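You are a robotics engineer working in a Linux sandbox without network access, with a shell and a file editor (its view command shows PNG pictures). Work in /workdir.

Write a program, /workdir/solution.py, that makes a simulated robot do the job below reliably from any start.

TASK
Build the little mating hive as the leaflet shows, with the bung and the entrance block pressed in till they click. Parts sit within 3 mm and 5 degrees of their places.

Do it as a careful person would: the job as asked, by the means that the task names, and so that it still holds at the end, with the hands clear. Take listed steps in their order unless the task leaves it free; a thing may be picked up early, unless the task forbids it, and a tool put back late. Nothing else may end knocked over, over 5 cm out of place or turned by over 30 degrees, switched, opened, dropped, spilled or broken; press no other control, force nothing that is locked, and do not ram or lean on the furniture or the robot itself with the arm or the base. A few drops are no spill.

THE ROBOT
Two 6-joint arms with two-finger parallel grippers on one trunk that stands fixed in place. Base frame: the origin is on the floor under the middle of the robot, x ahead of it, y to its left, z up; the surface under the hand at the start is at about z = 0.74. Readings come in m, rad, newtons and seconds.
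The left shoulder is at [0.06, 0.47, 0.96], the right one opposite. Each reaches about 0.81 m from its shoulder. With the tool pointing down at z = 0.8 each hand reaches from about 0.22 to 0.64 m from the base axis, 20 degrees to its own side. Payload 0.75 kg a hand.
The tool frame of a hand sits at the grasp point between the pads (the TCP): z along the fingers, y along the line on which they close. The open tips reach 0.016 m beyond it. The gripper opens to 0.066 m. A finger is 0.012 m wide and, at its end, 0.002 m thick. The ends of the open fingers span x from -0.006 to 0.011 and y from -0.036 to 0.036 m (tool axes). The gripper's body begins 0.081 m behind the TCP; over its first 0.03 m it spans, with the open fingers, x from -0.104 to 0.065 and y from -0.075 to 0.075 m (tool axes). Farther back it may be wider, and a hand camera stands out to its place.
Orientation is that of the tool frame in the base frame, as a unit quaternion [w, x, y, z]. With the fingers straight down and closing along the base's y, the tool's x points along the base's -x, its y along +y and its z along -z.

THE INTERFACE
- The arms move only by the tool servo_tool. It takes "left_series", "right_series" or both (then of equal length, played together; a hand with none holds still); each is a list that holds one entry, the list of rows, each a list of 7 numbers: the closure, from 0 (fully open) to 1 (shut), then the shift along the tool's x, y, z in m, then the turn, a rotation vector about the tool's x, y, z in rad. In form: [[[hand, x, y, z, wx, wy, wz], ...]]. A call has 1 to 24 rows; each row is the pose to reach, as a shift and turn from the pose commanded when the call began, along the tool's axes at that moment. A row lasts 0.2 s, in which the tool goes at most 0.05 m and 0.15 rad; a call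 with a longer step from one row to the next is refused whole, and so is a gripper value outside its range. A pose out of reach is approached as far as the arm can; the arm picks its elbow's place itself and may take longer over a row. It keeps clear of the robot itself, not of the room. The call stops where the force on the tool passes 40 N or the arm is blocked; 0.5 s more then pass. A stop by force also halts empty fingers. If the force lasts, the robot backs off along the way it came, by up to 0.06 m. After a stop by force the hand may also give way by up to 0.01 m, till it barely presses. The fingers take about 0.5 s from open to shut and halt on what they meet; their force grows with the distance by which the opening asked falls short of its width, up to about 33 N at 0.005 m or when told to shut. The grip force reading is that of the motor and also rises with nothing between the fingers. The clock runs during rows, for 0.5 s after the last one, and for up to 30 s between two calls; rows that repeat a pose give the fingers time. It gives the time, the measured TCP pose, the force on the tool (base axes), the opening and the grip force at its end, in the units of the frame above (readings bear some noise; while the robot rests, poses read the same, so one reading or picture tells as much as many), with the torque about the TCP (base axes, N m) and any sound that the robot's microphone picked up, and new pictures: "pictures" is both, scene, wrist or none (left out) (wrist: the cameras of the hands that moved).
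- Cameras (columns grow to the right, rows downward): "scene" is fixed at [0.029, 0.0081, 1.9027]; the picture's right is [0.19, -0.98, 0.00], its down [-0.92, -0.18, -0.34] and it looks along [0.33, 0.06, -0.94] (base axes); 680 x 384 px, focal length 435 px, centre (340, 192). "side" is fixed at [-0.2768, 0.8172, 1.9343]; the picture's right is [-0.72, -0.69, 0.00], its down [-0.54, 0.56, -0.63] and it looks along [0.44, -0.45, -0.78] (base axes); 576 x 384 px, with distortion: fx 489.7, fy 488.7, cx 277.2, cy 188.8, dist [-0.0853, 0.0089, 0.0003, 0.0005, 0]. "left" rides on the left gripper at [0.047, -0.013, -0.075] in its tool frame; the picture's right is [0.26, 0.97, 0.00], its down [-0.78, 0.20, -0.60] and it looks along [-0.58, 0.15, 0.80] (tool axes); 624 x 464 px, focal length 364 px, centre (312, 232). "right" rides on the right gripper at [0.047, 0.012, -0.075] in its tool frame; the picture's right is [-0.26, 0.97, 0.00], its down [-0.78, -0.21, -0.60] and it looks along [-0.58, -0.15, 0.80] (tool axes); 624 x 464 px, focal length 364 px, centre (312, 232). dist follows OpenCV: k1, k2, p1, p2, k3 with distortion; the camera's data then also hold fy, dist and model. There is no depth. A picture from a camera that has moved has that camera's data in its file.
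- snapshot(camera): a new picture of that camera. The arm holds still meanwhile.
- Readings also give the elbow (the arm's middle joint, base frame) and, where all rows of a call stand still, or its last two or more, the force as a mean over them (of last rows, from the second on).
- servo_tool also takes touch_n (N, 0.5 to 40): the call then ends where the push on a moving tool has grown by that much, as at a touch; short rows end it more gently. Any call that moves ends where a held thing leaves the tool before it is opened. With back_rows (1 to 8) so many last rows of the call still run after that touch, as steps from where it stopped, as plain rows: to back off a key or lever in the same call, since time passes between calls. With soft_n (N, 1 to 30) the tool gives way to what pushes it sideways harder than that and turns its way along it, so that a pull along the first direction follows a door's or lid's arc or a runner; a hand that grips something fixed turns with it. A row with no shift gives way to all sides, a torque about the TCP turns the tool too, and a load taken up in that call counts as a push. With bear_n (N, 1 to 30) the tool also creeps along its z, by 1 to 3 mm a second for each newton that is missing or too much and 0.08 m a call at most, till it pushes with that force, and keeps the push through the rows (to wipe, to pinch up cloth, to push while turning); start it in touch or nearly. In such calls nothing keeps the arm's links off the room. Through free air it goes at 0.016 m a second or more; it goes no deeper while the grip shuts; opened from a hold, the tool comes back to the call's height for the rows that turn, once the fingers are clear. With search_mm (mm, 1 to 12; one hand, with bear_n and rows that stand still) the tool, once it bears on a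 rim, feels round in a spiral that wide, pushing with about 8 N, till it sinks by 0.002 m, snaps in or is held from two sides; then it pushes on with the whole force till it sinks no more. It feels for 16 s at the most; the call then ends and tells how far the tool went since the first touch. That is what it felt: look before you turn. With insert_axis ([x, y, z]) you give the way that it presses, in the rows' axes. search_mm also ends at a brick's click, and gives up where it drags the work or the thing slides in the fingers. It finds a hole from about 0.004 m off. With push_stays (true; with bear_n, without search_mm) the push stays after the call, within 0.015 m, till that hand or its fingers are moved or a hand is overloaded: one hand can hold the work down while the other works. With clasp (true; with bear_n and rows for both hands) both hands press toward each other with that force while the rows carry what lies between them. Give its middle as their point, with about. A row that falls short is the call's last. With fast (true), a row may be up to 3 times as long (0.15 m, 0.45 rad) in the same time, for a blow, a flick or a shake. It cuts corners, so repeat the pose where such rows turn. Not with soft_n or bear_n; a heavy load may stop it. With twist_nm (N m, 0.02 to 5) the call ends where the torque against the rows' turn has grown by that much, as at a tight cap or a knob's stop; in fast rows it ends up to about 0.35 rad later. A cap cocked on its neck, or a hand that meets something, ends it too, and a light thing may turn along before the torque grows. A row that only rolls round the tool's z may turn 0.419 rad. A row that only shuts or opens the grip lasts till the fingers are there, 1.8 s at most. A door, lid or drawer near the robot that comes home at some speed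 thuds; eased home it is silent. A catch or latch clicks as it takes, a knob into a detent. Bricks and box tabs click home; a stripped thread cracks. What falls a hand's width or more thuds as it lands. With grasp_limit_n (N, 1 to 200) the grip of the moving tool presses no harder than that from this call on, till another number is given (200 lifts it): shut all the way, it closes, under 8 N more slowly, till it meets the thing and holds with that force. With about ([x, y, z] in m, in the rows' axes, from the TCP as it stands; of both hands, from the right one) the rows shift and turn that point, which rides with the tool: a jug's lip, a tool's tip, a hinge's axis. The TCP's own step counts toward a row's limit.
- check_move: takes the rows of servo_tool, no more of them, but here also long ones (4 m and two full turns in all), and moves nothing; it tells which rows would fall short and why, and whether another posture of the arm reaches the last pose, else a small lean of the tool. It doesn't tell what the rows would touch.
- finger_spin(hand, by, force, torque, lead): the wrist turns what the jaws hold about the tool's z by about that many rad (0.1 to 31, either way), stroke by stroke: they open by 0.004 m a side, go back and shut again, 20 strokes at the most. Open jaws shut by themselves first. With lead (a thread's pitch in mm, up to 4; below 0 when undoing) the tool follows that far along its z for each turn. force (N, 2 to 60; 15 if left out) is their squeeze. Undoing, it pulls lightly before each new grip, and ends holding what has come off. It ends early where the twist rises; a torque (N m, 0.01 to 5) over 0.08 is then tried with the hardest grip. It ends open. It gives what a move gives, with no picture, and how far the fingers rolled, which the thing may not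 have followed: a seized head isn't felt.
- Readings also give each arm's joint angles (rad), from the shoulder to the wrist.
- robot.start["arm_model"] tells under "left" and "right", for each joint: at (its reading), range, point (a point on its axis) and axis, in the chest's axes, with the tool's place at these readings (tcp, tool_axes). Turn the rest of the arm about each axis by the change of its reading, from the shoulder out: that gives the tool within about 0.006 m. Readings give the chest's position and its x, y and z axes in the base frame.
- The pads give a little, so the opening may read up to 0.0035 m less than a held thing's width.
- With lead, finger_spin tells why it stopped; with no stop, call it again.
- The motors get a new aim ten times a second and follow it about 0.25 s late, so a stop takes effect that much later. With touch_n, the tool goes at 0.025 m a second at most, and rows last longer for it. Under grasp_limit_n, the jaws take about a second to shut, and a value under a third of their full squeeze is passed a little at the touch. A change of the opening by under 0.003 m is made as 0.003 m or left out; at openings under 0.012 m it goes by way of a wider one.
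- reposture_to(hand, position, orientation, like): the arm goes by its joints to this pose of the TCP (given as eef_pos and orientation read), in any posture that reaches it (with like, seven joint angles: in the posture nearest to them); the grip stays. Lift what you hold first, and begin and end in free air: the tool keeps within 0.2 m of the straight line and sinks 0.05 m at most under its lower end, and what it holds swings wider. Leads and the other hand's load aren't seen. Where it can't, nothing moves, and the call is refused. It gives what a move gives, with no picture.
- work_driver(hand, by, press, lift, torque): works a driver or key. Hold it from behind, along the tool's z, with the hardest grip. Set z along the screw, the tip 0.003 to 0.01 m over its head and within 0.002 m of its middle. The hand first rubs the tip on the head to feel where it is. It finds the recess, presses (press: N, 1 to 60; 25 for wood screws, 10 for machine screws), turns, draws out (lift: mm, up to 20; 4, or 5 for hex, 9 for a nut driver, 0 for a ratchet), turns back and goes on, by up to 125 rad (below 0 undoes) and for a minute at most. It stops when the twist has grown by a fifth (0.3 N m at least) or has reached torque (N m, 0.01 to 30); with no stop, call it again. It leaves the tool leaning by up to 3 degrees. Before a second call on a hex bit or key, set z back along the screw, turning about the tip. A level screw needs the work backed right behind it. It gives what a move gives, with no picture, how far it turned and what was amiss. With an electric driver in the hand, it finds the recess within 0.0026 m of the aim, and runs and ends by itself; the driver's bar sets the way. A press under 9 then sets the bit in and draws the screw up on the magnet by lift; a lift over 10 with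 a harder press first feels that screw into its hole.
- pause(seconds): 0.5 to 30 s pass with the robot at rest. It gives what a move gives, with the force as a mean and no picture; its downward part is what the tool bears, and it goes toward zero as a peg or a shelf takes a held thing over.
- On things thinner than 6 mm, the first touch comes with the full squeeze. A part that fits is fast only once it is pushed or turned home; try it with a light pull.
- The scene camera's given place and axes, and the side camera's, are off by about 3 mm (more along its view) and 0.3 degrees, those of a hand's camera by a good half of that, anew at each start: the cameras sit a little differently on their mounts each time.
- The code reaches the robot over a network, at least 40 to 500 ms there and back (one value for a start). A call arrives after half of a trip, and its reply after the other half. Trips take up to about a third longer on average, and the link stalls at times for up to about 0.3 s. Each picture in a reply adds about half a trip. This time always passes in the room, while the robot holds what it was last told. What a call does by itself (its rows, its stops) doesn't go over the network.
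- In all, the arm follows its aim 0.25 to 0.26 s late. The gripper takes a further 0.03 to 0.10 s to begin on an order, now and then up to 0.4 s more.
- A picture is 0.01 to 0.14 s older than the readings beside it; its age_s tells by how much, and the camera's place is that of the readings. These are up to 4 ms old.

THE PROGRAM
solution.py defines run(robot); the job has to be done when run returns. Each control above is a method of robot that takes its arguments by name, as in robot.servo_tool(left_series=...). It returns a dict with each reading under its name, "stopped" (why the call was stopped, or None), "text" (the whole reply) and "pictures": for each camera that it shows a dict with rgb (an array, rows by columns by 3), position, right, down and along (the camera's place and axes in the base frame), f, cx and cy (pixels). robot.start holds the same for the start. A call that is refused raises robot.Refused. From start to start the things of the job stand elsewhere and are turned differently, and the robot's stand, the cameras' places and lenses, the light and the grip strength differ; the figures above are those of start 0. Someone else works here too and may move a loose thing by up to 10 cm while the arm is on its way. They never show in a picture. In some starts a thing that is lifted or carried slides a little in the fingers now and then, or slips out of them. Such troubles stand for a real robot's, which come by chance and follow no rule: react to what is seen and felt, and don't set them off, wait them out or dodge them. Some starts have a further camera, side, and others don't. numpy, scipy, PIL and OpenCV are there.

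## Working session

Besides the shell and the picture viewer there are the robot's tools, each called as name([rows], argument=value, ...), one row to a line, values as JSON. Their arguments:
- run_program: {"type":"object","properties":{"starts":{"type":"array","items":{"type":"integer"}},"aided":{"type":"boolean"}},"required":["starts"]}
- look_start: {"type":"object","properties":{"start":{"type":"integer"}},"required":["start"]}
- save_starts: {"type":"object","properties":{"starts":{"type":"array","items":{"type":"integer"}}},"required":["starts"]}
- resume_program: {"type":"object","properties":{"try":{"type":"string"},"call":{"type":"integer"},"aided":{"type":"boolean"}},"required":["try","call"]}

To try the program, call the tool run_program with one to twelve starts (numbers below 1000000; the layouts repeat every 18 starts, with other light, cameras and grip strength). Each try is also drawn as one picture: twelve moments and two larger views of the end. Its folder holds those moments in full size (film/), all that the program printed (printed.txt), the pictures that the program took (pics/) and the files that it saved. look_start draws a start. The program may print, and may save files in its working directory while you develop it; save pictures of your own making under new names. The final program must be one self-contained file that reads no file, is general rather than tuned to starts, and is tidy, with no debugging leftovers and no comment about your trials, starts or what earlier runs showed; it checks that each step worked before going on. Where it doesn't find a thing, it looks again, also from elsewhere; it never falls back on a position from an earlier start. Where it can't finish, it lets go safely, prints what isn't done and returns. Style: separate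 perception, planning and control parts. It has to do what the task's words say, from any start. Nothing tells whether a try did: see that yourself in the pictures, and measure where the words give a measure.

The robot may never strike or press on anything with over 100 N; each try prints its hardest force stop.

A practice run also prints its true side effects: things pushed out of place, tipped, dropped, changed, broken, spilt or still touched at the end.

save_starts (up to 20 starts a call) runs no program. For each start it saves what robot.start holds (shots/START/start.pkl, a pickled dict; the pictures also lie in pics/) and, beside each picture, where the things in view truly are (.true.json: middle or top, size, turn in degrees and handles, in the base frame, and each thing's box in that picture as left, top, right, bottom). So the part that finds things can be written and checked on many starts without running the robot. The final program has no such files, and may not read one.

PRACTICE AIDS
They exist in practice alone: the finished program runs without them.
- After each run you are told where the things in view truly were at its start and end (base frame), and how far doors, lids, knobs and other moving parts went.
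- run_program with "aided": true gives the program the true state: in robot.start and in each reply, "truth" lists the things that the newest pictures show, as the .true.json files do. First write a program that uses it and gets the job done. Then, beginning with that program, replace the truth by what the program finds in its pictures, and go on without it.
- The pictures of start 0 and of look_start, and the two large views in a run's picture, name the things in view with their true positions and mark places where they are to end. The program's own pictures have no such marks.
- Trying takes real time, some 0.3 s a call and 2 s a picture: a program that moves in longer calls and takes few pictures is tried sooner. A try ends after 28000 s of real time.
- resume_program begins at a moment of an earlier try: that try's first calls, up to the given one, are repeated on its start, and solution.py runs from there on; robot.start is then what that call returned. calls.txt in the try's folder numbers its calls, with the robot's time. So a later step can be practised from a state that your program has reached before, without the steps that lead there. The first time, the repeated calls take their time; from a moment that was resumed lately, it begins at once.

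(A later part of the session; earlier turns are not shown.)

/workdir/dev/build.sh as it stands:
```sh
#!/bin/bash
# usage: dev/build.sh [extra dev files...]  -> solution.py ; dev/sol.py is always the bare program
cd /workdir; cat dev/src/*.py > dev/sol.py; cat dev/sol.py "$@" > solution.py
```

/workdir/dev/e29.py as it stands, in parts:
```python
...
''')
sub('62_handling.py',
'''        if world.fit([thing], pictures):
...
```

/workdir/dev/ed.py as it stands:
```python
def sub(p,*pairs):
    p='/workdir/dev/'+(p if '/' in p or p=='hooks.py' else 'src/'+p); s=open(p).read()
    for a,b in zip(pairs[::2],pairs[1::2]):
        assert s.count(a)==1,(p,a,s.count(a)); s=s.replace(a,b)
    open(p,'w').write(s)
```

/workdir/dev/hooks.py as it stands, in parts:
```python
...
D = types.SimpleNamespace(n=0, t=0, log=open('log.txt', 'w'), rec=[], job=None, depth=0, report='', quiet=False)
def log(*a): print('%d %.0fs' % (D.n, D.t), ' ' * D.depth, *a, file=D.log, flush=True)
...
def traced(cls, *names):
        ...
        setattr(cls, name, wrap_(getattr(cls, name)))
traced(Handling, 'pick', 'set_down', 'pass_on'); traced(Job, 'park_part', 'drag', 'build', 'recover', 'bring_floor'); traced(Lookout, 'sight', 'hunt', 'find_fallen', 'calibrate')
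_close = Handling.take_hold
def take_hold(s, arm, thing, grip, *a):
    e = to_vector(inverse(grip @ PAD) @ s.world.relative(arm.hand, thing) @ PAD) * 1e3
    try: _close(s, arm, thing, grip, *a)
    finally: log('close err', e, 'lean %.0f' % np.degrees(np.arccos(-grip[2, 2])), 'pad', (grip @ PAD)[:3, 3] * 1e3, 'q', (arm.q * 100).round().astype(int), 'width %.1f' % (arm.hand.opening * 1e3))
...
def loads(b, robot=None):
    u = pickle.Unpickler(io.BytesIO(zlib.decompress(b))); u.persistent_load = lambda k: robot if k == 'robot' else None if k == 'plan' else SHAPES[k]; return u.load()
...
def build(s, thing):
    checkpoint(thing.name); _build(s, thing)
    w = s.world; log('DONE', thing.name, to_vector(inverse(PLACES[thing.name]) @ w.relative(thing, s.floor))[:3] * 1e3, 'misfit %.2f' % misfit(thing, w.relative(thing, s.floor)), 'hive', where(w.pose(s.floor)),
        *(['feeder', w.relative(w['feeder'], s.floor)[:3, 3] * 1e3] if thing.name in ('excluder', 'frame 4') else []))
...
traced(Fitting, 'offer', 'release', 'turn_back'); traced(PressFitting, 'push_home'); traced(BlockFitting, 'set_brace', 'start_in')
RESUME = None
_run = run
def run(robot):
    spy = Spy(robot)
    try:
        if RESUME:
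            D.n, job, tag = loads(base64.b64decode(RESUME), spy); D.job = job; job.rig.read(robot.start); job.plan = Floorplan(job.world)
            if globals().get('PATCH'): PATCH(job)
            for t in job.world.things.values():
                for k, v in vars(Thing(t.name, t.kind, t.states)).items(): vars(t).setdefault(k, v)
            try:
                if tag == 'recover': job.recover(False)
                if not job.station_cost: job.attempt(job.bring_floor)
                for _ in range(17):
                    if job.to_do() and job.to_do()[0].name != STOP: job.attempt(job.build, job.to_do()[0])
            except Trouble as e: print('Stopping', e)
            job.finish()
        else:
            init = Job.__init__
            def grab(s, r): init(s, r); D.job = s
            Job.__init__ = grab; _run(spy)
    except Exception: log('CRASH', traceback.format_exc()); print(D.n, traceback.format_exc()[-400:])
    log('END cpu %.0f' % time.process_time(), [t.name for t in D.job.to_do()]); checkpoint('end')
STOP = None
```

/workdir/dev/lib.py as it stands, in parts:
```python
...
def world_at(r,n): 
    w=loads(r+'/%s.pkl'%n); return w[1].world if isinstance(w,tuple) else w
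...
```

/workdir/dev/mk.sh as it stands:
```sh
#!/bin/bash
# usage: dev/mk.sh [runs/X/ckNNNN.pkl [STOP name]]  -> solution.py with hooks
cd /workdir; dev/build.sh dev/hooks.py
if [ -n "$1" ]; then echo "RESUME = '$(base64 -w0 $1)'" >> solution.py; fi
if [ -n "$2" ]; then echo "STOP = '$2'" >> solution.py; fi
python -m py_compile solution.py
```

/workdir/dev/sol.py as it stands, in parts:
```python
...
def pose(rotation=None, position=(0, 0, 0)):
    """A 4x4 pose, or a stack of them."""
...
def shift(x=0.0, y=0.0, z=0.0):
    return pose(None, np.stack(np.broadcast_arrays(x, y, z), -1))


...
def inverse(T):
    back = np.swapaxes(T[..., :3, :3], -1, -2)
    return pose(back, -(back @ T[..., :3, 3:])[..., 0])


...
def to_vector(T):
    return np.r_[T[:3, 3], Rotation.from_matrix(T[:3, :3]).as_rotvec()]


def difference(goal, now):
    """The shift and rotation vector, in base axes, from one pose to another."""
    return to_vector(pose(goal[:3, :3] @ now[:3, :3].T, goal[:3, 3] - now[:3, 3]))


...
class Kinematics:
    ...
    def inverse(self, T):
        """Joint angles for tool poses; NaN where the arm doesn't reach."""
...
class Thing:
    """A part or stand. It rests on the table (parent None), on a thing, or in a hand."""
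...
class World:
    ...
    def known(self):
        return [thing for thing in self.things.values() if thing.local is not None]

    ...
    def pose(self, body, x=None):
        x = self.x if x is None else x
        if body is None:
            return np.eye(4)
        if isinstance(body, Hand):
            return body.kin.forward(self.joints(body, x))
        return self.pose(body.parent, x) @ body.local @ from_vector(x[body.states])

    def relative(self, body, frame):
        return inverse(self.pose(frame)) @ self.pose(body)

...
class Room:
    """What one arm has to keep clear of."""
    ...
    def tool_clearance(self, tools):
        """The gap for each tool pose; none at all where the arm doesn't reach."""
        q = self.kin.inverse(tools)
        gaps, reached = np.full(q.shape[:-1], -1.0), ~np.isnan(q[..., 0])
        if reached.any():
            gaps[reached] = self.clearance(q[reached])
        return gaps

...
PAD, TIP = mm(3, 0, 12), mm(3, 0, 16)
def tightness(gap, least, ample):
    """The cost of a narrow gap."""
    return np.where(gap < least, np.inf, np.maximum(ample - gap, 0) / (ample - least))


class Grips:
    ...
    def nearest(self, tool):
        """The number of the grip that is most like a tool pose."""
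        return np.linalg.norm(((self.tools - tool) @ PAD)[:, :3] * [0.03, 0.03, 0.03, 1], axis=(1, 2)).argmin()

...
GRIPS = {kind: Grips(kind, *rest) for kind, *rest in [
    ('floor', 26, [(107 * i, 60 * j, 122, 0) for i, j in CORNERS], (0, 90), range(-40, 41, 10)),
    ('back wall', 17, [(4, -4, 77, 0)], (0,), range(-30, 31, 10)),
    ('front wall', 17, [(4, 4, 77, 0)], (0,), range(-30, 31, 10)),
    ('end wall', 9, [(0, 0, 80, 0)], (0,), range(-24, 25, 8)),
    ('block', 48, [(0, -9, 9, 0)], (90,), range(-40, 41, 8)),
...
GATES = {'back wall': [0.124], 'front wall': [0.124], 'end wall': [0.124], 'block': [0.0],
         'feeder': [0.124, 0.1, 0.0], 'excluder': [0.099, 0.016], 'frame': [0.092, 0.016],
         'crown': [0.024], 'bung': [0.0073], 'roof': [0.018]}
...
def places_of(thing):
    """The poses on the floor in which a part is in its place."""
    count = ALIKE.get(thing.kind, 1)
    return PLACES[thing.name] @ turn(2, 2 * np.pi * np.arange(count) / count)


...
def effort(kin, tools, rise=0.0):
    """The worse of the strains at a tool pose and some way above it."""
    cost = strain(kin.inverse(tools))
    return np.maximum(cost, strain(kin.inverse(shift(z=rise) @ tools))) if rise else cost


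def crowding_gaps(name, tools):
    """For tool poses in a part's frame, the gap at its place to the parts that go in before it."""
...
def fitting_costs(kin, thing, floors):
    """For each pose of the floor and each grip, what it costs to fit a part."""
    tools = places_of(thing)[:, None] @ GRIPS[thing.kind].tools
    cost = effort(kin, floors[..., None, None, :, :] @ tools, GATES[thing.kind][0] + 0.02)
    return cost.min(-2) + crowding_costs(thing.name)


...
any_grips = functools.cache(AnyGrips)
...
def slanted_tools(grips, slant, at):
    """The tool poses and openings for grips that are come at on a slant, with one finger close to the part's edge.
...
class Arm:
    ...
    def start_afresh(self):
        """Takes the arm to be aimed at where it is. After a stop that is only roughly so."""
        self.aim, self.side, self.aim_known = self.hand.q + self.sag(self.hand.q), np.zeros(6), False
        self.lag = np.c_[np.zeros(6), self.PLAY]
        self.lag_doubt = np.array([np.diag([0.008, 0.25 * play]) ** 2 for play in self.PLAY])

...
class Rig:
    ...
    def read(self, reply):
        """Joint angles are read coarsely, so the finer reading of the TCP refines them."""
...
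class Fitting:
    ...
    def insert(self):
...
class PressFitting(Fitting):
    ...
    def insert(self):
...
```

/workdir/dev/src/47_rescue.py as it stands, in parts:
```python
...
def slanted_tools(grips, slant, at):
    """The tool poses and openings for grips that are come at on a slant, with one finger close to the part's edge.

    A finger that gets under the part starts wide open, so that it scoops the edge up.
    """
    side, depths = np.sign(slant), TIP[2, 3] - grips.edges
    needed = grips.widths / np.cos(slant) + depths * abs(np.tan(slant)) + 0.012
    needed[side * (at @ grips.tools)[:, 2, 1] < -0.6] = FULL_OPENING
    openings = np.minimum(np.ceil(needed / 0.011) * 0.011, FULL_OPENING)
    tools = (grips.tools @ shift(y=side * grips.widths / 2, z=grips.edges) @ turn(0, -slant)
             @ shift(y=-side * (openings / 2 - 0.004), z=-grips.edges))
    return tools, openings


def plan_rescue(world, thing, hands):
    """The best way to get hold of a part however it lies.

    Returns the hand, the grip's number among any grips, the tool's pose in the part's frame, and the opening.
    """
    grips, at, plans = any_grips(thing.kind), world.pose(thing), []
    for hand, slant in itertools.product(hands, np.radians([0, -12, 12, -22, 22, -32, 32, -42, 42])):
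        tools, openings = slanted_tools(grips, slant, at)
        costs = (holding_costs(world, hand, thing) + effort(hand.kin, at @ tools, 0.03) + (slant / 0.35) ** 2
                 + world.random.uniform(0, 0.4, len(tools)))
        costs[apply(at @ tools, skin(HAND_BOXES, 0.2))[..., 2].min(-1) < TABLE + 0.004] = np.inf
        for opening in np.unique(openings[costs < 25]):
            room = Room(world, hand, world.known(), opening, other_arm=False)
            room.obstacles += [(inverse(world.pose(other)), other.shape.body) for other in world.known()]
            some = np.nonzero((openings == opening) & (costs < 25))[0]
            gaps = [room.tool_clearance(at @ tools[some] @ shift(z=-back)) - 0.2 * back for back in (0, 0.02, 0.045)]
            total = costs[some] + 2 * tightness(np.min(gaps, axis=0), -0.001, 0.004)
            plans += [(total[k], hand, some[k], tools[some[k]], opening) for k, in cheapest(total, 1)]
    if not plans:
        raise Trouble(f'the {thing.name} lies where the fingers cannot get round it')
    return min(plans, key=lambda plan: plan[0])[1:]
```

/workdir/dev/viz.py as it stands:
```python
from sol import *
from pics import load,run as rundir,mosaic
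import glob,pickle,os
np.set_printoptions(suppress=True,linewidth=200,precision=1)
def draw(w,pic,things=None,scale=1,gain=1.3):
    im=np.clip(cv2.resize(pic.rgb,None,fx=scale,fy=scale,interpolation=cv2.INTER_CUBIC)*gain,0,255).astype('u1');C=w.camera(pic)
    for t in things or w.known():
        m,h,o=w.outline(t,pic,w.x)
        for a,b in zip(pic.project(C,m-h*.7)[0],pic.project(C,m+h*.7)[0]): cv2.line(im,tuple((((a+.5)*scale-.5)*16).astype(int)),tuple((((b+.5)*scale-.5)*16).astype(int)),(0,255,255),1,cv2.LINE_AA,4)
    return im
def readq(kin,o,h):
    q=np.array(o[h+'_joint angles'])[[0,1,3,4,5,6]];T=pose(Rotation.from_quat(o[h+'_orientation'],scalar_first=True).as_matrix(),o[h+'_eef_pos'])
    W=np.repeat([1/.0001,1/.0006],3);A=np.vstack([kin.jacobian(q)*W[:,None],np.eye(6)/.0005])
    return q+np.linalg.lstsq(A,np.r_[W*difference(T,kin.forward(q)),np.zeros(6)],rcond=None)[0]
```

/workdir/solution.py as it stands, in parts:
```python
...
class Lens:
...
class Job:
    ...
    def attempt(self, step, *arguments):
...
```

```bash
cd /workdir/dev; python3 - <<'E'
s=open('hooks.py').read()
s=s.replace("""                for k, v in vars(Thing(t.name, t.kind, t.states)).items(): vars(t).setdefault(k, v)
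""","""                for k, v in vars(Thing(t.name, t.kind, t.states)).items(): vars(t).setdefault(k, v)
                if isinstance(t.parent, Hand) and t.grip_width is None: t.grip_width = GRIPS[t.kind].width
            for a in job.rig.arms.values():
                if 'aim_known' not in vars(a): a.start_afresh()
""")
s=s.replace("""def take_hold(s, arm, thing, grip, *a):""","""def take_hold(s, arm, thing, grip, *a, **k):""").replace("try: _close(s, arm, thing, grip, *a)","try: _close(s, arm, thing, grip, *a, **k)")
s=s.replace("traced(Handling, 'pick', 'set_down', 'pass_on'); traced(Job, 'park_part',","traced(Handling, 'pick', 'set_down', 'pass_on', 'scoop_up'); traced(Job, 'rescue', 'park_part',").replace("'hunt', 'find_fallen',","'hunt', 'find_fallen', 'find_tumbled',")
s=s.replace("RESUME = None","""def gdesc(thing, n):
    g = any_grips(thing.kind); p = g.tools[n] @ PAD; return 'no %d/%d pad %s z %s y %s w %.0f' % (n, len(g.usual.tools), np.round(p[:3, 3] * 1e3), np.round(p[:3, 2], 1), np.round(p[:3, 1], 1), g.widths[n] * 1e3)
_pr = plan_rescue
def plan_rescue(w, thing, hands):
    r = hand, n, tool, op = _pr(w, thing, hands); at = w.pose(thing) @ thing.shape.middle
    log('RESCUE', thing.name, 'mid', at[:3, 3] * 1e3, 'up', at[2, :3] * 100, hand.name, gdesc(thing, n), 'slant %.0f open %.0f' % (np.degrees(to_vector(inverse(any_grips(thing.kind).tools[n]) @ tool)[3]), op * 1e3)); return r
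_pm = plan_meeting
def plan_meeting(w, thing):
    at, n = _pm(w, thing); log('MEET', gdesc(thing, n), 'at', at[:3, 3] * 1e3, 'up', at[2, :3] * 100); return at, n
_wh = is_well_held
def is_well_held(w, thing):
    r = _wh(w, thing); left = w.hands['left']
    if thing.parent is left:
        g, held, floor = GRIPS[thing.kind], w.relative(left, thing), w.pose(w['floor']); off = difference(held @ PAD, g.tools[g.nearest(held)] @ PAD)
        log('WELL' if r else 'NOT WELL', thing.name, 'off %.1f %.2f' % (np.linalg.norm(off[:3]) * 1e3, np.linalg.norm(off[3:])), 'gap %.1f' % (crowding_gaps(thing.name, held) * 1e3),
            'cost %.1f' % (effort(left.kin, floor @ places_of(thing) @ held, GATES[thing.kind][0] + 0.02).min() - fitting_costs(left.kin, thing, floor).min()))
    return r
RESUME = None""")
open('hooks.py','w').write(s)
E
python3 - <<'E'
import sys; sys.path.insert(0,'/workdir/dev')
from lib import *
new=None
for r,ck in (('032_start59','ck0125'),('032_start59','ck0119'),('030_start47','ck0177'),('028_start20','ck0206'),('024_start23','ck0201'),('026_start12','ck0037')):
    n,j,tag=loads('/workdir/runs/%s/%s.pkl'%(r,ck))
    sig=[set(vars(o)) for o in (j,j.left,j.rig,j.world,j.left.hand,j.lookout,j.handling)]
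    new=new or sig
    print(r,n,tag,[a-b for a,b in zip(new,sig)],[(t.name,t.parent.name) for t in j.world.known() if isinstance(t.parent,Hand)],[t.name for t in j.world.things.values() if t.local is None])
E
./mk.sh runs/032_start59/ck0125.pkl 'left wall'
```

```text
032_start59 125 back wall [set(), set(), set(), set(), set(), set(), set()] [] ['back wall']
032_start59 119 recover [set(), set(), set(), set(), set(), set(), set()] [('back wall', 'left')] []
030_start47 177 recover [set(), {'aim_known'}, set(), set(), set(), set(), set()] [('back wall', 'left')] []
028_start20 206 left wall [set(), {'aim_known'}, set(), set(), set(), set(), set()] [] ['left wall']
024_start23 201 front wall [set(), {'aim_known'}, set(), set(), {'lens', 'force'}, set(), set()] [] ['front wall']
026_start12 37 floor [set(), {'aim_known'}, set(), set(), set(), set(), set()] [] ['feeder']
```

```bash
cd /workdir/dev; cat > mk.sh <<'E'
#!/bin/bash
# usage: dev/mk.sh [runs/X/ckNNNN.pkl[:STOP name] ...]  -> solution.py with hooks; the checkpoint nearest to robot.start is resumed
cd /workdir; dev/build.sh dev/hooks.py
if [ -n "$1" ]; then echo "RESUME = []" >> solution.py; fi
for a in "$@"; do f="${a%%:*}"; s=""; [[ "$a" == *:* ]] && s="${a#*:}"; echo "RESUME.append(('$(base64 -w0 $f)', '$s'))" >> solution.py; done
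python -m py_compile solution.py
E
python3 - <<'E'
s=open('hooks.py').read()
s=s.replace("""            D.n, job, tag = loads(base64.b64decode(RESUME), spy); D.job = job; job.rig.read(robot.start)""","""            cks = [(*loads(base64.b64decode(b), spy), stop) for b, stop in RESUME]
            D.n, job, tag, STOP = min(cks, key=lambda c: sum(np.abs(h.q - np.delete(robot.start[n + '_joint angles'], 2)).sum() for n, h in c[1].world.hands.items()))
            for n, h in job.world.hands.items():
                if 'lens' not in vars(h): h.lens = Lens(robot.snapshot(camera=n)['pictures'][n])
            D.job = job; job.rig.read(robot.start)""")
s=s.replace("if not job.station_cost: job.attempt(job.bring_floor)","if not job.station_cost and tag == 'floor' or not job.station_cost and tag == 'recover': job.attempt(job.bring_floor)")
s=s.replace("STOP = None\n","")
open('hooks.py','w').write(s)
E
./mk.sh 'runs/032_start59/ck0125.pkl:left wall' 'runs/030_start47/ck0177.pkl:left wall' 'runs/028_start20/ck0206.pkl:right wall' 'runs/024_start23/ck0201.pkl:block' 'runs/026_start12/ck0037.pkl:back wall'; ls -la ../solution.py
```

```text
-rw-r--r-- 1 agent agent 1030113 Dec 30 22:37 ../solution.py
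```

resume_program(try="032_start59", call=125)

```text
start 59: the program ran to its end; ended at 574 s after 85 calls; force stops 0; side effects: none; picture: runs/033_start59/film.png
truly, at the start (base frame, m): hive floor middle [0.56, 0.027, 0.81], turned -105.0 degrees; blue back wall middle [0.691, 0.353, 0.798], turned -95.0 degrees; white end wall middle [0.59, 0.431, 0.798], turned -95.0 degrees; white end wall middle [0.577, 0.296, 0.798], turned -95.0 degrees; yellow front wall middle [0.644, 0.358, 0.798], turned -95.0 degrees; green feeder middle [0.353, -0.067, 0.788], turned -70.0 degrees; white queen excluder middle [0.4, -0.416, 0.801], turned -88.0 degrees; small comb frame middle [0.395, -0.228, 0.805], turned -88.0 degrees; small comb frame middle [0.396, -0.275, 0.805], turned -88.0 degrees; small comb frame middle [0.397, -0.322, 0.805], turned -88.0 degrees; small comb frame middle [0.399, -0.369, 0.805], turned -88.0 degrees; crown board middle [0.414, 0.328, 0.751], turned 74.0 degrees; red hive roof middle [0.648, -0.336, 0.763], turned -4.0 degrees; red entrance block middle [0.368, 0.121, 0.748], turned -66.0 degrees; feed hole bung middle [0.323, 0.006, 0.751], turned 77.0 degrees; comb holder middle [0.397, -0.322, 0.788], turned -88.0 degrees
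truly, at the end (base frame, m): hive floor middle [0.393, 0.214, 0.81], turned 180.0 degrees; blue back wall middle [0.65, 0.345, 0.798], turned -95.0 degrees; white end wall middle [0.573, 0.434, 0.798], turned -95.0 degrees; white end wall middle [0.562, 0.299, 0.798], turned -95.0 degrees; yellow front wall middle [0.627, 0.362, 0.798], turned -95.0 degrees; green feeder middle [0.353, -0.067, 0.788], turned -70.0 degrees; white queen excluder middle [0.4, -0.416, 0.801], turned -88.0 degrees; small comb frame middle [0.395, -0.228, 0.805], turned -88.0 degrees; small comb frame middle [0.396, -0.275, 0.805], turned -88.0 degrees; small comb frame middle [0.397, -0.322, 0.805], turned -88.0 degrees; small comb frame middle [0.399, -0.369, 0.805], turned -88.0 degrees; crown board middle [0.396, 0.402, 0.751], turned -179.0 degrees; red hive roof middle [0.648, -0.336, 0.763], turned -4.0 degrees; red entrance block middle [0.533, 0.526, 0.748], turned -149.0 degrees; feed hole bung middle [0.323, 0.006, 0.751], turned 77.0 degrees; comb holder middle [0.397, -0.322, 0.788], turned -88.0 degrees
the back wall lies where the fingers cannot get round it.
the back wall lies where the fingers cannot get round it.
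the back wall lies where the fingers cannot get round it.
the back wall lies where the fingers cannot get round it.
the back wall lies where the fingers cannot get round it.
the back wall lies where the fingers cannot get round it.
Stopping it has been tried often enough
Not done: back wall, left wall, right wall, front wall, block, feeder, excluder, frame 1, frame 2, frame 3, frame 4, crown, bung, roof.
```

```bash
cd /workdir; grep -v "s-FAIL" runs/033_start59/log.txt | head -30 | cut -c1-200; ls runs/033_start59/*.pkl | head -5
```

```text
125 0s  CHECKPOINT back wall
125 0s  build back wall
125 0s   find_fallen back wall
125 0s    sight rack
127 311s     fit rack [127] 0.95 chi 46/18 ra0.92x81 le1.00x46 ri0.98x44 fr0.96x55 
127 311s    sight back wall
129 314s     fit back wall [129] 0.94 chi 23/23 ba0.91x115 ra0.94x83 le1.00x34 ri0.97x26 fr0.98x69 
130 314s   glance floor 0.50 ~3/1, holder 0.68 ~5/0, feeder 0.68 ~0/-0, crown 0.60 ~2/0, bung 0.73 ~4/112, roof 0.84 ~0/0
130 314s   sight back wall left
132 321s    fit back wall [132] 0.91 chi 2/22 ba0.85x116 ra0.94x77 le1.00x30 ri0.96x28 fr0.99x70 
132 321s   rescue back wall
132 321s    TROUBLE in rescue the back wall lies where the fingers cannot get round it
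132 321s  CHECKPOINT recover
132 321s  recover
135 335s  CHECKPOINT back wall
135 335s  build back wall
136 335s   glance floor 0.50 ~3/1, rack 0.55 ~5/-1, holder 0.67 ~5/0, block 0.76 ~4/-0, feeder 0.68 ~0/-0, crown 0.61 ~2/0, bung 0.77 ~3/82, roof 0.84 ~0/0
136 335s   sight back wall left
138 344s    fit back wall [138] 0.92 chi 5/22 ba0.90x123 ra0.88x101 le1.00x18 ri1.00x34 fr0.98x67 
138 344s   rescue back wall
138 344s    TROUBLE in rescue the back wall lies where the fingers cannot get round it
138 344s  CHECKPOINT recover
138 344s  recover
144 364s   glance floor 0.51 ~3/1, rack 0.55 ~5/-0, holder 0.67 ~5/0, block 0.76 ~4/-0, feeder 0.68 ~0/-0, crown 0.61 ~2/0, bung 0.76 ~3/172, roof 0.84 ~0/0
144 364s   calibrate 0.15
144 364s    sight floor right
147 377s     fit floor [147] 0.92 chi 1/6 fl0.92x380 
147 377s    sight floor right
149 382s     fit floor [149] 0.94 chi 3/6 fl0.94x415 
149 382s    sight floor left
runs/033_start59/ck0125.pkl
runs/033_start59/ck0132.pkl
runs/033_start59/ck0135.pkl
runs/033_start59/ck0138.pkl
runs/033_start59/ck0155.pkl
```

```bash
cd /workdir/dev; cat > t_dbg.py <<'E'
from lib import *
np.set_printoptions(suppress=True,precision=0,linewidth=200)
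w=world_at('/workdir/runs/033_start59','ck0132'); t=w['back wall']; g=any_grips(t.kind); at=w.pose(t); hand=w.hands['left']
print(w.relative(t,w['rack'])[:3,3]*1e3,w.relative(w['front wall'],w['rack'])[:3,3]*1e3, at[:3,3]*1e3)
for slant in np.radians([0,-6,6,-12,12,-22,22,-32,32,-42,42]):
    tools,ops=slanted_tools(g,slant,at); e=effort(hand.kin,at@tools,0.03); best=[]
    for k in np.nonzero(e<25)[0]:
        room=Room(w,hand,w.known(),ops[k],other_arm=False); room.obstacles+=[(inverse(w.pose(o)),o.shape.body) for o in w.known()]
        gaps=[float(room.tool_clearance(at@tools[k]@shift(z=-b)))-.2*b for b in (0,.02,.045)]
        best.append((min(gaps),k,gaps))
    best.sort(reverse=True)
    print('%.0f'%np.degrees(slant),len(best),[('%.1f'%(b*1e3),int(k),(g.tools[k]@PAD)[:3,3]*1e3,g.tools[k][:3,2]*10,'e%.1f'%e[k],int(ops[k]*1e3)) for b,k,_ in best[:2]])
E
python3 t_dbg.py
```

```text
[16. 32.  8.] [ 0. -1.  8.] [660. 340. 748.]
0 6 [('-11.4', 326, array([-18., -12.,  81.]), array([4., 9., 0.]), 'e1.9', 33), ('-12.2', 324, array([-50., -12.,  81.]), array([4., 9., 0.]), 'e1.6', 33)]
-6 44 [('-4.2', 99, array([-51.,   0.,  93.]), array([-4.,  0., -9.]), 'e6.4', 33), ('-4.4', 161, array([51.,  0., 93.]), array([ 4.,  0., -9.]), 'e3.0', 33)]
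6 42 [('-4.2', 96, array([-51.,   0.,  93.]), array([-4.,  0., -9.]), 'e6.7', 33), ('-4.4', 158, array([51.,  0., 93.]), array([ 4.,  0., -9.]), 'e3.2', 33)]
-12 57 [('-3.9', 235, array([87.,  0., 93.]), array([  0.,   0., -10.]), 'e3.8', 33), ('-5.3', 99, array([-51.,   0.,  93.]), array([-4.,  0., -9.]), 'e1.1', 33)]
12 56 [('-3.9', 219, array([87.,  0., 93.]), array([  0.,   0., -10.]), 'e4.4', 33), ('-5.3', 158, array([51.,  0., 93.]), array([ 4.,  0., -9.]), 'e0.8', 33)]
-22 62 [('-3.6', 237, array([89.,  0., 93.]), array([-4.,  0., -9.]), 'e1.6', 33), ('-5.0', 236, array([87.,  0., 89.]), array([-4.,  0., -9.]), 'e1.7', 33)]
22 62 [('-2.7', 221, array([89.,  0., 93.]), array([-4.,  0., -9.]), 'e1.9', 33), ('-4.1', 220, array([87.,  0., 89.]), array([-4.,  0., -9.]), 'e2.0', 33)]
-32 70 [('-3.1', 239, array([90.,  0., 92.]), array([-7.,  0., -7.]), 'e1.1', 33), ('-3.9', 307, array([14., -4., 82.]), array([ 4.,  0., -9.]), 'e0.0', 54)]
32 72 [('-3.0', 223, array([90.,  0., 92.]), array([-7.,  0., -7.]), 'e1.2', 33), ('-3.9', 301, array([14., -4., 82.]), array([ 4.,  0., -9.]), 'e0.0', 54)]
-42 75 [('-7.3', 99, array([-51.,   0.,  93.]), array([-4.,  0., -9.]), 'e0.0', 44), ('-8.0', 141, array([19.,  0., 93.]), array([-4.,  0., -9.]), 'e0.0', 44)]
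42 80 [('-7.3', 96, array([-51.,   0.,  93.]), array([-4.,  0., -9.]), 'e0.0', 44), ('-7.6', 329, array([ 14., -12.,  81.]), array([4., 9., 0.]), 'e1.1', 66)]
```

```bash
cd /workdir/dev; python3 - <<'E'
from ed import sub
sub('47_rescue.py',"2 * tightness(np.min(gaps, axis=0), -0.001, 0.004)","12 * tightness(np.min(gaps, axis=0), -0.006, 0.004) ** 2",
"np.ceil(needed / 0.011) * 0.011","np.ceil(needed / 0.006) * 0.006")
E
./mk.sh 'runs/032_start59/ck0125.pkl:left wall' 'runs/030_start47/ck0177.pkl:left wall' 'runs/028_start20/ck0206.pkl:right wall' 'runs/024_start23/ck0201.pkl:block' 'runs/026_start12/ck0037.pkl:back wall'
```

```text
(no output)
```

resume_program(try="032_start59", call=125)

```text
start 59: the program ran to its end; ended at 348 s after 20 calls; force stops 0; side effects: nuc back is still touched; picture: runs/034_start59/film.png
truly, at the start (base frame, m): hive floor middle [0.56, 0.027, 0.81], turned -105.0 degrees; blue back wall middle [0.691, 0.353, 0.798], turned -95.0 degrees; white end wall middle [0.59, 0.431, 0.798], turned -95.0 degrees; white end wall middle [0.577, 0.296, 0.798], turned -95.0 degrees; yellow front wall middle [0.644, 0.358, 0.798], turned -95.0 degrees; green feeder middle [0.353, -0.067, 0.788], turned -70.0 degrees; white queen excluder middle [0.4, -0.416, 0.801], turned -88.0 degrees; small comb frame middle [0.395, -0.228, 0.805], turned -88.0 degrees; small comb frame middle [0.396, -0.275, 0.805], turned -88.0 degrees; small comb frame middle [0.397, -0.322, 0.805], turned -88.0 degrees; small comb frame middle [0.399, -0.369, 0.805], turned -88.0 degrees; crown board middle [0.414, 0.328, 0.751], turned 74.0 degrees; red hive roof middle [0.648, -0.336, 0.763], turned -4.0 degrees; red entrance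 block middle [0.368, 0.121, 0.748], turned -66.0 degrees; feed hole bung middle [0.323, 0.006, 0.751], turned 77.0 degrees; comb holder middle [0.397, -0.322, 0.788], turned -88.0 degrees
truly, at the end (base frame, m): hive floor middle [0.393, 0.214, 0.81], turned 180.0 degrees; blue back wall middle [0.651, 0.342, 0.878], turned -91.0 degrees; white end wall middle [0.576, 0.429, 0.798], turned -92.0 degrees; white end wall middle [0.572, 0.293, 0.798], turned -92.0 degrees; yellow front wall middle [0.634, 0.359, 0.798], turned -92.0 degrees; green feeder middle [0.353, -0.067, 0.788], turned -70.0 degrees; white queen excluder middle [0.4, -0.416, 0.801], turned -88.0 degrees; small comb frame middle [0.395, -0.228, 0.805], turned -88.0 degrees; small comb frame middle [0.396, -0.275, 0.805], turned -88.0 degrees; small comb frame middle [0.397, -0.322, 0.805], turned -88.0 degrees; small comb frame middle [0.399, -0.369, 0.805], turned -88.0 degrees; crown board middle [0.396, 0.402, 0.751], turned -179.0 degrees; red hive roof middle [0.648, -0.336, 0.763], turned -4.0 degrees; red entrance block middle [0.533, 0.526, 0.748], turned -149.0 degrees; feed hole bung middle [0.323, 0.006, 0.751], turned 77.0 degrees; board holder middle [0.63, 0.359, 0.751], turned -92.0 degrees
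145 thing.parent); _held(s, thing, pictures); b = s.world.relative(thing, thing.parent)
                                               ~~~~~^^^^^^^^^^^^^^^^^^^^
  File "solution.py", line 2303, in check_held
    for unanimous in (True, False)[:len(pictures)] * has_stayed:
                     ~~~~~~~~~~~~~~~~~~~~~~~~~~~~~~^~~~~~~~~~~~
TypeError: can't multiply sequence by non-int of type 'numpy.bool'
```

resume_program(try="028_start20", call=206)

```text
start 20: the program ran to its end; ended at 474 s after 29 calls; force stops 0; side effects: nuc end is still touched; picture: runs/035_start20/film.png
truly, at the start (base frame, m): hive floor middle [0.571, 0.094, 0.81], turned -100.0 degrees; blue back wall middle [0.621, 0.446, 0.798], turned -83.0 degrees; white end wall middle [0.505, 0.5, 0.798], turned -83.0 degrees; white end wall middle [0.523, 0.365, 0.798], turned -83.0 degrees; yellow front wall middle [0.574, 0.44, 0.798], turned -83.0 degrees; green feeder middle [0.357, 0.05, 0.788], turned 7.0 degrees; white queen excluder middle [0.346, -0.271, 0.801], turned -94.0 degrees; small comb frame middle [0.358, -0.083, 0.805], turned -94.0 degrees; small comb frame middle [0.355, -0.13, 0.805], turned -94.0 degrees; small comb frame middle [0.352, -0.177, 0.805], turned -94.0 degrees; small comb frame middle [0.349, -0.224, 0.805], turned -94.0 degrees; crown board middle [0.389, 0.488, 0.751], turned -89.0 degrees; red hive roof middle [0.594, -0.253, 0.763], turned 76.0 degrees; red entrance block middle [0.416, 0.308, 0.748], turned -90.0 degrees; feed hole bung middle [0.512, 0.271, 0.751], turned -98.0 degrees; comb holder middle [0.352, -0.177, 0.788], turned -94.0 degrees
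truly, at the end (base frame, m): hive floor middle [0.401, 0.22, 0.81], turned -179.0 degrees; blue back wall middle [0.401, 0.15, 0.806], turned -179.0 degrees; white end wall middle [0.457, 0.475, 0.881], turned -90.0 degrees; white end wall middle [0.531, 0.352, 0.798], turned -82.0 degrees; yellow front wall middle [0.581, 0.427, 0.798], turned -82.0 degrees; green feeder middle [0.541, 0.64, 0.788], turned 90.0 degrees; white queen excluder middle [0.346, -0.271, 0.801], turned -94.0 degrees; small comb frame middle [0.358, -0.083, 0.805], turned -94.0 degrees; small comb frame middle [0.355, -0.13, 0.805], turned -94.0 degrees; small comb frame middle [0.352, -0.177, 0.805], turned -94.0 degrees; small comb frame middle [0.349, -0.224, 0.805], turned -94.0 degrees; crown board middle [0.389, 0.488, 0.751], turned -89.0 degrees; red hive roof middle [0.594, -0.253, 0.763], turned 76.0 degrees; red entrance block middle [0.299, 0.365, 0.748], turned 120.0 degrees; feed hole bung middle [0.357, 0.663, 0.751], turned 164.0 degrees; board holder middle [0.578, 0.426, 0.751], turned -82.0 degrees
235 thing.parent); _held(s, thing, pictures); b = s.world.relative(thing, thing.parent)
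                                               ~~~~~^^^^^^^^^^^^^^^^^^^^
  File "solution.py", line 2303, in check_held
    for unanimous in (True, False)[:len(pictures)] * has_stayed:
                     ~~~~~~~~~~~~~~~~~~~~~~~~~~~~~~^~~~~~~~~~~~
TypeError: can't multiply sequence by non-int of type 'numpy.bool'
```

```bash
cd /workdir/dev; python3 - <<'E'
from ed import sub
sub('62_handling.py',"(True, False)[:len(pictures)] * has_stayed:","(True, False)[:len(pictures)] if has_stayed else ():")
E
grep -v "s-FAIL" ../runs/035_start20/log.txt | cut -c1-190 | head -32
./mk.sh 'runs/032_start59/ck0125.pkl:left wall' 'runs/030_start47/ck0177.pkl:left wall' 'runs/028_start20/ck0206.pkl:right wall' 'runs/024_start23/ck0201.pkl:block' 'runs/026_start12/ck0037.pkl:back wall'
```

```text
206 0s  CHECKPOINT left wall
206 0s  build left wall
206 0s   find_fallen left wall
206 0s    sight rack
209 406s     fit rack [209] 0.78 chi 5/13 ra0.67x216 ri1.00x45 fr0.94x48 
209 406s    sight left wall
211 408s     FAIL left wall [211] 0.61 chi 1/16 le0.26x41 ra0.44x89 ri1.00x39 fr1.00x38 
211 408s     FAIL rack [211] 0.61 chi 2/16 ra0.44x89 le0.25x41 ri1.00x39 fr1.00x38 
211 408s     FAIL rack [211] 0.50 chi 9/4 ra0.50x90 
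211 408s     det rack 0.28 ~3/-1
213 413s     FAIL left wall [213] 0.72 chi 4/19 le0.54x57 ra0.65x236 ri0.95x45 fr0.99x53 
213 413s     fit rack [213] 0.72 chi 5/19 ra0.64x234 le0.63x52 ri0.95x45 fr0.99x53 
213 413s     FAIL left wall [213] 0.71 chi 3/19 le0.51x63 ra0.65x234 ri0.95x45 fr0.99x53 
213 413s     FAIL rack [213] 0.65 chi 1/6 ra0.65x234 
215 417s     FAIL left wall [215] 0.77 chi 6/16 le0.21x51 ra0.81x219 ri0.98x39 fr0.92x53 
215 417s     fit rack [215] 0.77 chi 6/16 ra0.81x219 le0.21x51 ri0.98x39 fr0.91x53 
215 417s     FAIL left wall [215] 0.78 chi 2/16 le0.20x51 ra0.82x219 ri0.98x38 fr0.93x53 
215 417s     fit rack [215] 0.82 chi 2/5 ra0.82x219 
215 417s     FAIL left wall [215] 0.21 chi 0/5 le0.21x51 
215 417s     fit right wall [215] 0.98 chi 0/4 ri0.98x38 
215 417s     fit front wall [215] 0.92 chi 1/3 fr0.92x54 
215 417s     fit rack [215] 0.78 chi 1/16 ra0.82x219 le0.21x51 ri0.98x38 fr0.92x54 
215 417s     FAIL left wall [215] 0.78 chi 1/15 le0.21x51 ra0.82x219 ri0.98x39 fr0.92x54 
215 417s    find_tumbled left wall
217 424s     s-fit left wall [217] 1.00 chi 2/4 le1.00x28 =11
217 424s     s-fit left wall [217] 0.82 chi 2/5 le0.82x24 =6
217 424s     s-fit left wall [217] 1.00 chi 0/3 le1.00x10 =4
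217 424s     s-fit left wall [217] 1.00 chi 0/3 le1.00x10 =4
217 424s     s-fit left wall [217] 1.00 chi 0/3 le1.00x10 =4
217 424s     s-fit left wall [217] 1.00 chi 0/3 le1.00x10 =4
217 424s     s-fit left wall [217] 0.92 chi 2/6 le0.92x50 =18
217 424s     s-fit left wall [217] 0.91 chi 2/6 le0.91x50 =18
```

resume_program(try="028_start20", call=206)

```text
start 20: the program ran to its end; ended at 751 s after 127 calls; force stops 0; side effects: nuc end is still touched; picture: runs/036_start20/film.png
truly, at the start (base frame, m): hive floor middle [0.571, 0.094, 0.81], turned -100.0 degrees; blue back wall middle [0.621, 0.446, 0.798], turned -83.0 degrees; white end wall middle [0.505, 0.5, 0.798], turned -83.0 degrees; white end wall middle [0.523, 0.365, 0.798], turned -83.0 degrees; yellow front wall middle [0.574, 0.44, 0.798], turned -83.0 degrees; green feeder middle [0.357, 0.05, 0.788], turned 7.0 degrees; white queen excluder middle [0.346, -0.271, 0.801], turned -94.0 degrees; small comb frame middle [0.358, -0.083, 0.805], turned -94.0 degrees; small comb frame middle [0.355, -0.13, 0.805], turned -94.0 degrees; small comb frame middle [0.352, -0.177, 0.805], turned -94.0 degrees; small comb frame middle [0.349, -0.224, 0.805], turned -94.0 degrees; crown board middle [0.389, 0.488, 0.751], turned -89.0 degrees; red hive roof middle [0.594, -0.253, 0.763], turned 76.0 degrees; red entrance block middle [0.416, 0.308, 0.748], turned -90.0 degrees; feed hole bung middle [0.512, 0.271, 0.751], turned -98.0 degrees; comb holder middle [0.352, -0.177, 0.788], turned -94.0 degrees
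truly, at the end (base frame, m): hive floor middle [0.401, 0.22, 0.81], turned -179.0 degrees; blue back wall middle [0.401, 0.15, 0.806], turned -179.0 degrees; white end wall middle [0.184, 0.631, 0.974], turned -132.0 degrees; white end wall middle [0.531, 0.352, 0.798], turned -82.0 degrees; yellow front wall middle [0.581, 0.427, 0.798], turned -82.0 degrees; green feeder middle [0.541, 0.64, 0.788], turned 90.0 degrees; white queen excluder middle [0.346, -0.271, 0.801], turned -94.0 degrees; small comb frame middle [0.358, -0.083, 0.805], turned -94.0 degrees; small comb frame middle [0.355, -0.13, 0.805], turned -94.0 degrees; small comb frame middle [0.352, -0.177, 0.805], turned -94.0 degrees; small comb frame middle [0.349, -0.224, 0.805], turned -94.0 degrees; crown board middle [0.392, 0.493, 0.751], turned -87.0 degrees; red hive roof middle [0.594, -0.253, 0.763], turned 76.0 degrees; red entrance block middle [0.299, 0.365, 0.748], turned 120.0 degrees; feed hole bung middle [0.357, 0.663, 0.751], turned 164.0 degrees
the left wall was not where it had been.
the fingers have missed the left wall.
the left wall was not where it had been.
no place to pass the left wall on.
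no place to pass the left wall on.
no place to pass the left wall on.
Stopping it has been tried often enough
Not done: left wall, right wall, front wall, block, feeder, excluder, frame 1, frame 2, frame 3, frame 4, crown, bung, roof.
```

resume_program(try="032_start59", call=125)

```text
start 59: the program ran to its end; ended at 494 s after 88 calls; force stops 0; side effects: none; picture: runs/037_start59/film.png
truly, at the start (base frame, m): hive floor middle [0.56, 0.027, 0.81], turned -105.0 degrees; blue back wall middle [0.691, 0.353, 0.798], turned -95.0 degrees; white end wall middle [0.59, 0.431, 0.798], turned -95.0 degrees; white end wall middle [0.577, 0.296, 0.798], turned -95.0 degrees; yellow front wall middle [0.644, 0.358, 0.798], turned -95.0 degrees; green feeder middle [0.353, -0.067, 0.788], turned -70.0 degrees; white queen excluder middle [0.4, -0.416, 0.801], turned -88.0 degrees; small comb frame middle [0.395, -0.228, 0.805], turned -88.0 degrees; small comb frame middle [0.396, -0.275, 0.805], turned -88.0 degrees; small comb frame middle [0.397, -0.322, 0.805], turned -88.0 degrees; small comb frame middle [0.399, -0.369, 0.805], turned -88.0 degrees; crown board middle [0.414, 0.328, 0.751], turned 74.0 degrees; red hive roof middle [0.648, -0.336, 0.763], turned -4.0 degrees; red entrance block middle [0.368, 0.121, 0.748], turned -66.0 degrees; feed hole bung middle [0.323, 0.006, 0.751], turned 77.0 degrees; comb holder middle [0.397, -0.322, 0.788], turned -88.0 degrees
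truly, at the end (base frame, m): hive floor middle [0.393, 0.214, 0.81], turned 180.0 degrees; blue back wall middle [0.394, 0.144, 0.806], turned 180.0 degrees; white end wall middle [0.575, 0.432, 0.798], turned -93.0 degrees; white end wall middle [0.569, 0.297, 0.798], turned -93.0 degrees; yellow front wall middle [0.627, 0.362, 0.799], turned -93.0 degrees; green feeder middle [0.353, -0.067, 0.788], turned -70.0 degrees; white queen excluder middle [0.4, -0.416, 0.801], turned -88.0 degrees; small comb frame middle [0.395, -0.228, 0.805], turned -88.0 degrees; small comb frame middle [0.396, -0.275, 0.805], turned -88.0 degrees; small comb frame middle [0.397, -0.322, 0.805], turned -88.0 degrees; small comb frame middle [0.399, -0.369, 0.805], turned -88.0 degrees; crown board middle [0.396, 0.402, 0.751], turned -179.0 degrees; red hive roof middle [0.648, -0.336, 0.763], turned -4.0 degrees; red entrance block middle [0.533, 0.526, 0.748], turned -149.0 degrees; feed hole bung middle [0.323, 0.006, 0.751], turned 77.0 degrees; comb holder middle [0.397, -0.322, 0.788], turned -88.0 degrees
Not done: left wall, right wall, front wall, block, feeder, excluder, frame 1, frame 2, frame 3, frame 4, crown, bung, roof.
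```

```bash
cd /workdir; grep -v "s-FAIL\|s-fit\|glance\|CHECKPOINT\|fit rack\|FAIL rack\|floor" runs/036_start20/log.txt | sed -n 10,90p | cut -c1-175
```

```text
216 419s    FAIL left wall [216] 0.69 chi 5/17 le0.28x54 ra0.65x235 ri0.96x45 fr1.00x55 
216 419s    FAIL left wall [216] 0.70 chi 10/16 le0.40x56 ra0.66x235 ri0.96x45 fr0.99x55 
218 424s    FAIL left wall [218] 0.48 chi 1/12 le0.22x46 ra0.39x79 fr1.00x33 
218 424s    det rack 0.19 @512 434 97
220 429s    FAIL left wall [220] 0.64 chi 1/13 le0.28x54 ra0.60x98 ri1.00x25 fr1.00x40 
220 429s    det rack 0.24 @563 500 -86
220 429s   sight rack left
222 433s   TROUBLE in build the left wall was not where it had been
222 433s  recover
225 440s  build left wall
225 440s   find_fallen left wall
225 440s    sight rack
227 444s    sight left wall
229 447s     FAIL left wall [229] 0.63 chi 2/15 le0.35x47 ra0.47x89 ri1.00x39 fr0.98x39 
229 447s     det rack 0.26 ~8/178
231 452s     FAIL left wall [231] 0.73 chi 4/16 le0.53x55 ra0.68x238 ri0.93x45 fr0.98x53 
231 452s     FAIL left wall [231] 0.73 chi 1/14 le0.49x61 ra0.69x240 ri0.93x45 fr0.99x53 
231 452s     FAIL left wall [231] 0.48 chi 0/6 le0.48x61 
231 452s     fit right wall [231] 0.93 chi 0/5 ri0.93x45 
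231 452s     fit front wall [231] 0.99 chi 0/4 fr0.99x53 
231 452s     FAIL left wall [231] 0.73 chi 0/13 le0.49x61 ra0.69x240 ri0.93x45 fr0.99x53 
233 459s     FAIL left wall [233] 0.78 chi 4/14 le0.16x48 ra0.82x216 ri0.98x39 fr0.93x56 
233 459s     FAIL left wall [233] 0.78 chi 2/14 le0.17x48 ra0.82x215 ri0.98x38 fr0.93x56 
233 459s     FAIL left wall [233] 0.17 chi 1/5 le0.17x48 
233 459s     fit right wall [233] 0.98 chi 1/4 ri0.98x38 
233 459s     fit front wall [233] 0.93 chi 1/3 fr0.93x57 
233 459s     FAIL left wall [233] 0.77 chi 1/12 le0.17x48 ra0.82x215 ri0.98x38 fr0.92x57 
233 459s    find_tumbled left wall
235 466s     sight left wall left
237 488s      fit left wall [237] 0.91 chi 2/6 le0.91x62 
237 488s     sight left wall left
239 491s      fit left wall [239] 0.89 chi 2/6 le0.89x47 
240 491s   rescue left wall
240 491s    RESCUE left wall mid [455.7 494.8 760.6] up [ -0.6 -98.7  15.8] left no 73/14 pad [-44.   0.  87.] z [0.9 0.  0.4] y [0. 1. 0.] w 9 slant -32 open 66
240 491s    sight left wall left
242 499s     fit left wall [242] 0.89 chi 0/5 le0.89x47 
242 499s    RESCUE left wall mid [455.7 494.8 760.7] up [ -0.7 -98.7  15.9] left no 73/14 pad [-44.   0.  87.] z [0.9 0.  0.4] y [0. 1. 0.] w 9 slant -32 open 66
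242 499s    scoop_up left left wall 0.066
244 505s     fit left wall [244] 1.00 chi 1/4 le1.00x46 
249 512s     close err [  -0.3  -15.4   14.4 -561.4    2.2   -8.3] lean 112 pad [-43.7   0.   87.5] q [ -57   72  190  133  113 -115] width 0.0
249 512s     TROUBLE in scoop_up the fingers have missed the left wall
249 512s  recover
258 532s   calibrate 0.15
269 564s  build left wall
270 564s   rescue left wall
270 564s    RESCUE left wall mid [456.4 494.5 760.7] up [ -0.6 -98.7  16.1] left no 73/14 pad [-44.   0.  87.] z [0.9 0.  0.4] y [0. 1. 0.] w 9 slant -32 open 66
270 564s    sight left wall left
272 571s     FAIL left wall [272] 0.41 chi 28/6 le0.41x61 
274 575s     FAIL left wall [274] 0.29 chi 5/6 le0.29x58 
276 579s     FAIL left wall [276] 0.42 chi 3/6 le0.42x53 
276 579s    TROUBLE in rescue the left wall was not where it had been
276 579s  recover
280 589s  build left wall
280 589s   find_fallen left wall
280 589s    find_tumbled left wall
282 593s     sight left wall left
284 614s      fit left wall [284] 0.99 chi 1/6 le0.99x47 
284 614s     sight left wall left
286 619s      fit left wall [286] 0.88 chi 1/6 le0.88x46 
287 619s   rescue left wall
287 619s    RESCUE left wall mid [458.3 461.9 760.5] up [ -0.9 -98.7  16.1] left no 189/14 pad [44.  0. 48.] z [-0.9  0.   0.4] y [0. 1. 0.] w 9 slant -32 open 66
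287 619s    sight left wall left
289 624s     fit left wall [289] 0.88 chi 1/6 le0.88x45 
289 624s    RESCUE left wall mid [458.4 461.9 760.6] up [ -0.9 -98.7  16. ] left no 189/14 pad [44.  0. 48.] z [-0.9  0.   0.4] y [0. 1. 0.] w 9 slant -32 open 66
289 624s    scoop_up left left wall 0.066
292 632s     fit left wall [292] 1.00 chi 4/6 le1.00x64 
297 638s     close err [   3.6  -19.3   12.9 -555.    11.3  -14.2] lean 113 pad [43.7  0.  48.5] q [  56   76  190 -117  122 -193] width 13.3
300 644s     fit left wall [300] 1.00 chi 21/6 le1.00x40 
300 644s     held moved [-3.8 -0.6 18.5 33.7 31.7  5.7] w 7.9
300 644s   NOT WELL left wall off 56.3 1.50 gap -8.4 cost inf
300 644s   pass_on left wall
300 644s    TROUBLE in pass_on no place to pass the left wall on
300 644s  recover
309 674s   calibrate 0.15
314 690s  build left wall
314 690s   NOT WELL left wall off 56.3 1.50 gap -8.4 cost inf
314 690s   pass_on left wall
314 690s    TROUBLE in pass_on no place to pass the left wall on
314 690s  recover
320 707s  build left wall
320 707s   NOT WELL left wall off 56.3 1.50 gap -8.4 cost inf
```

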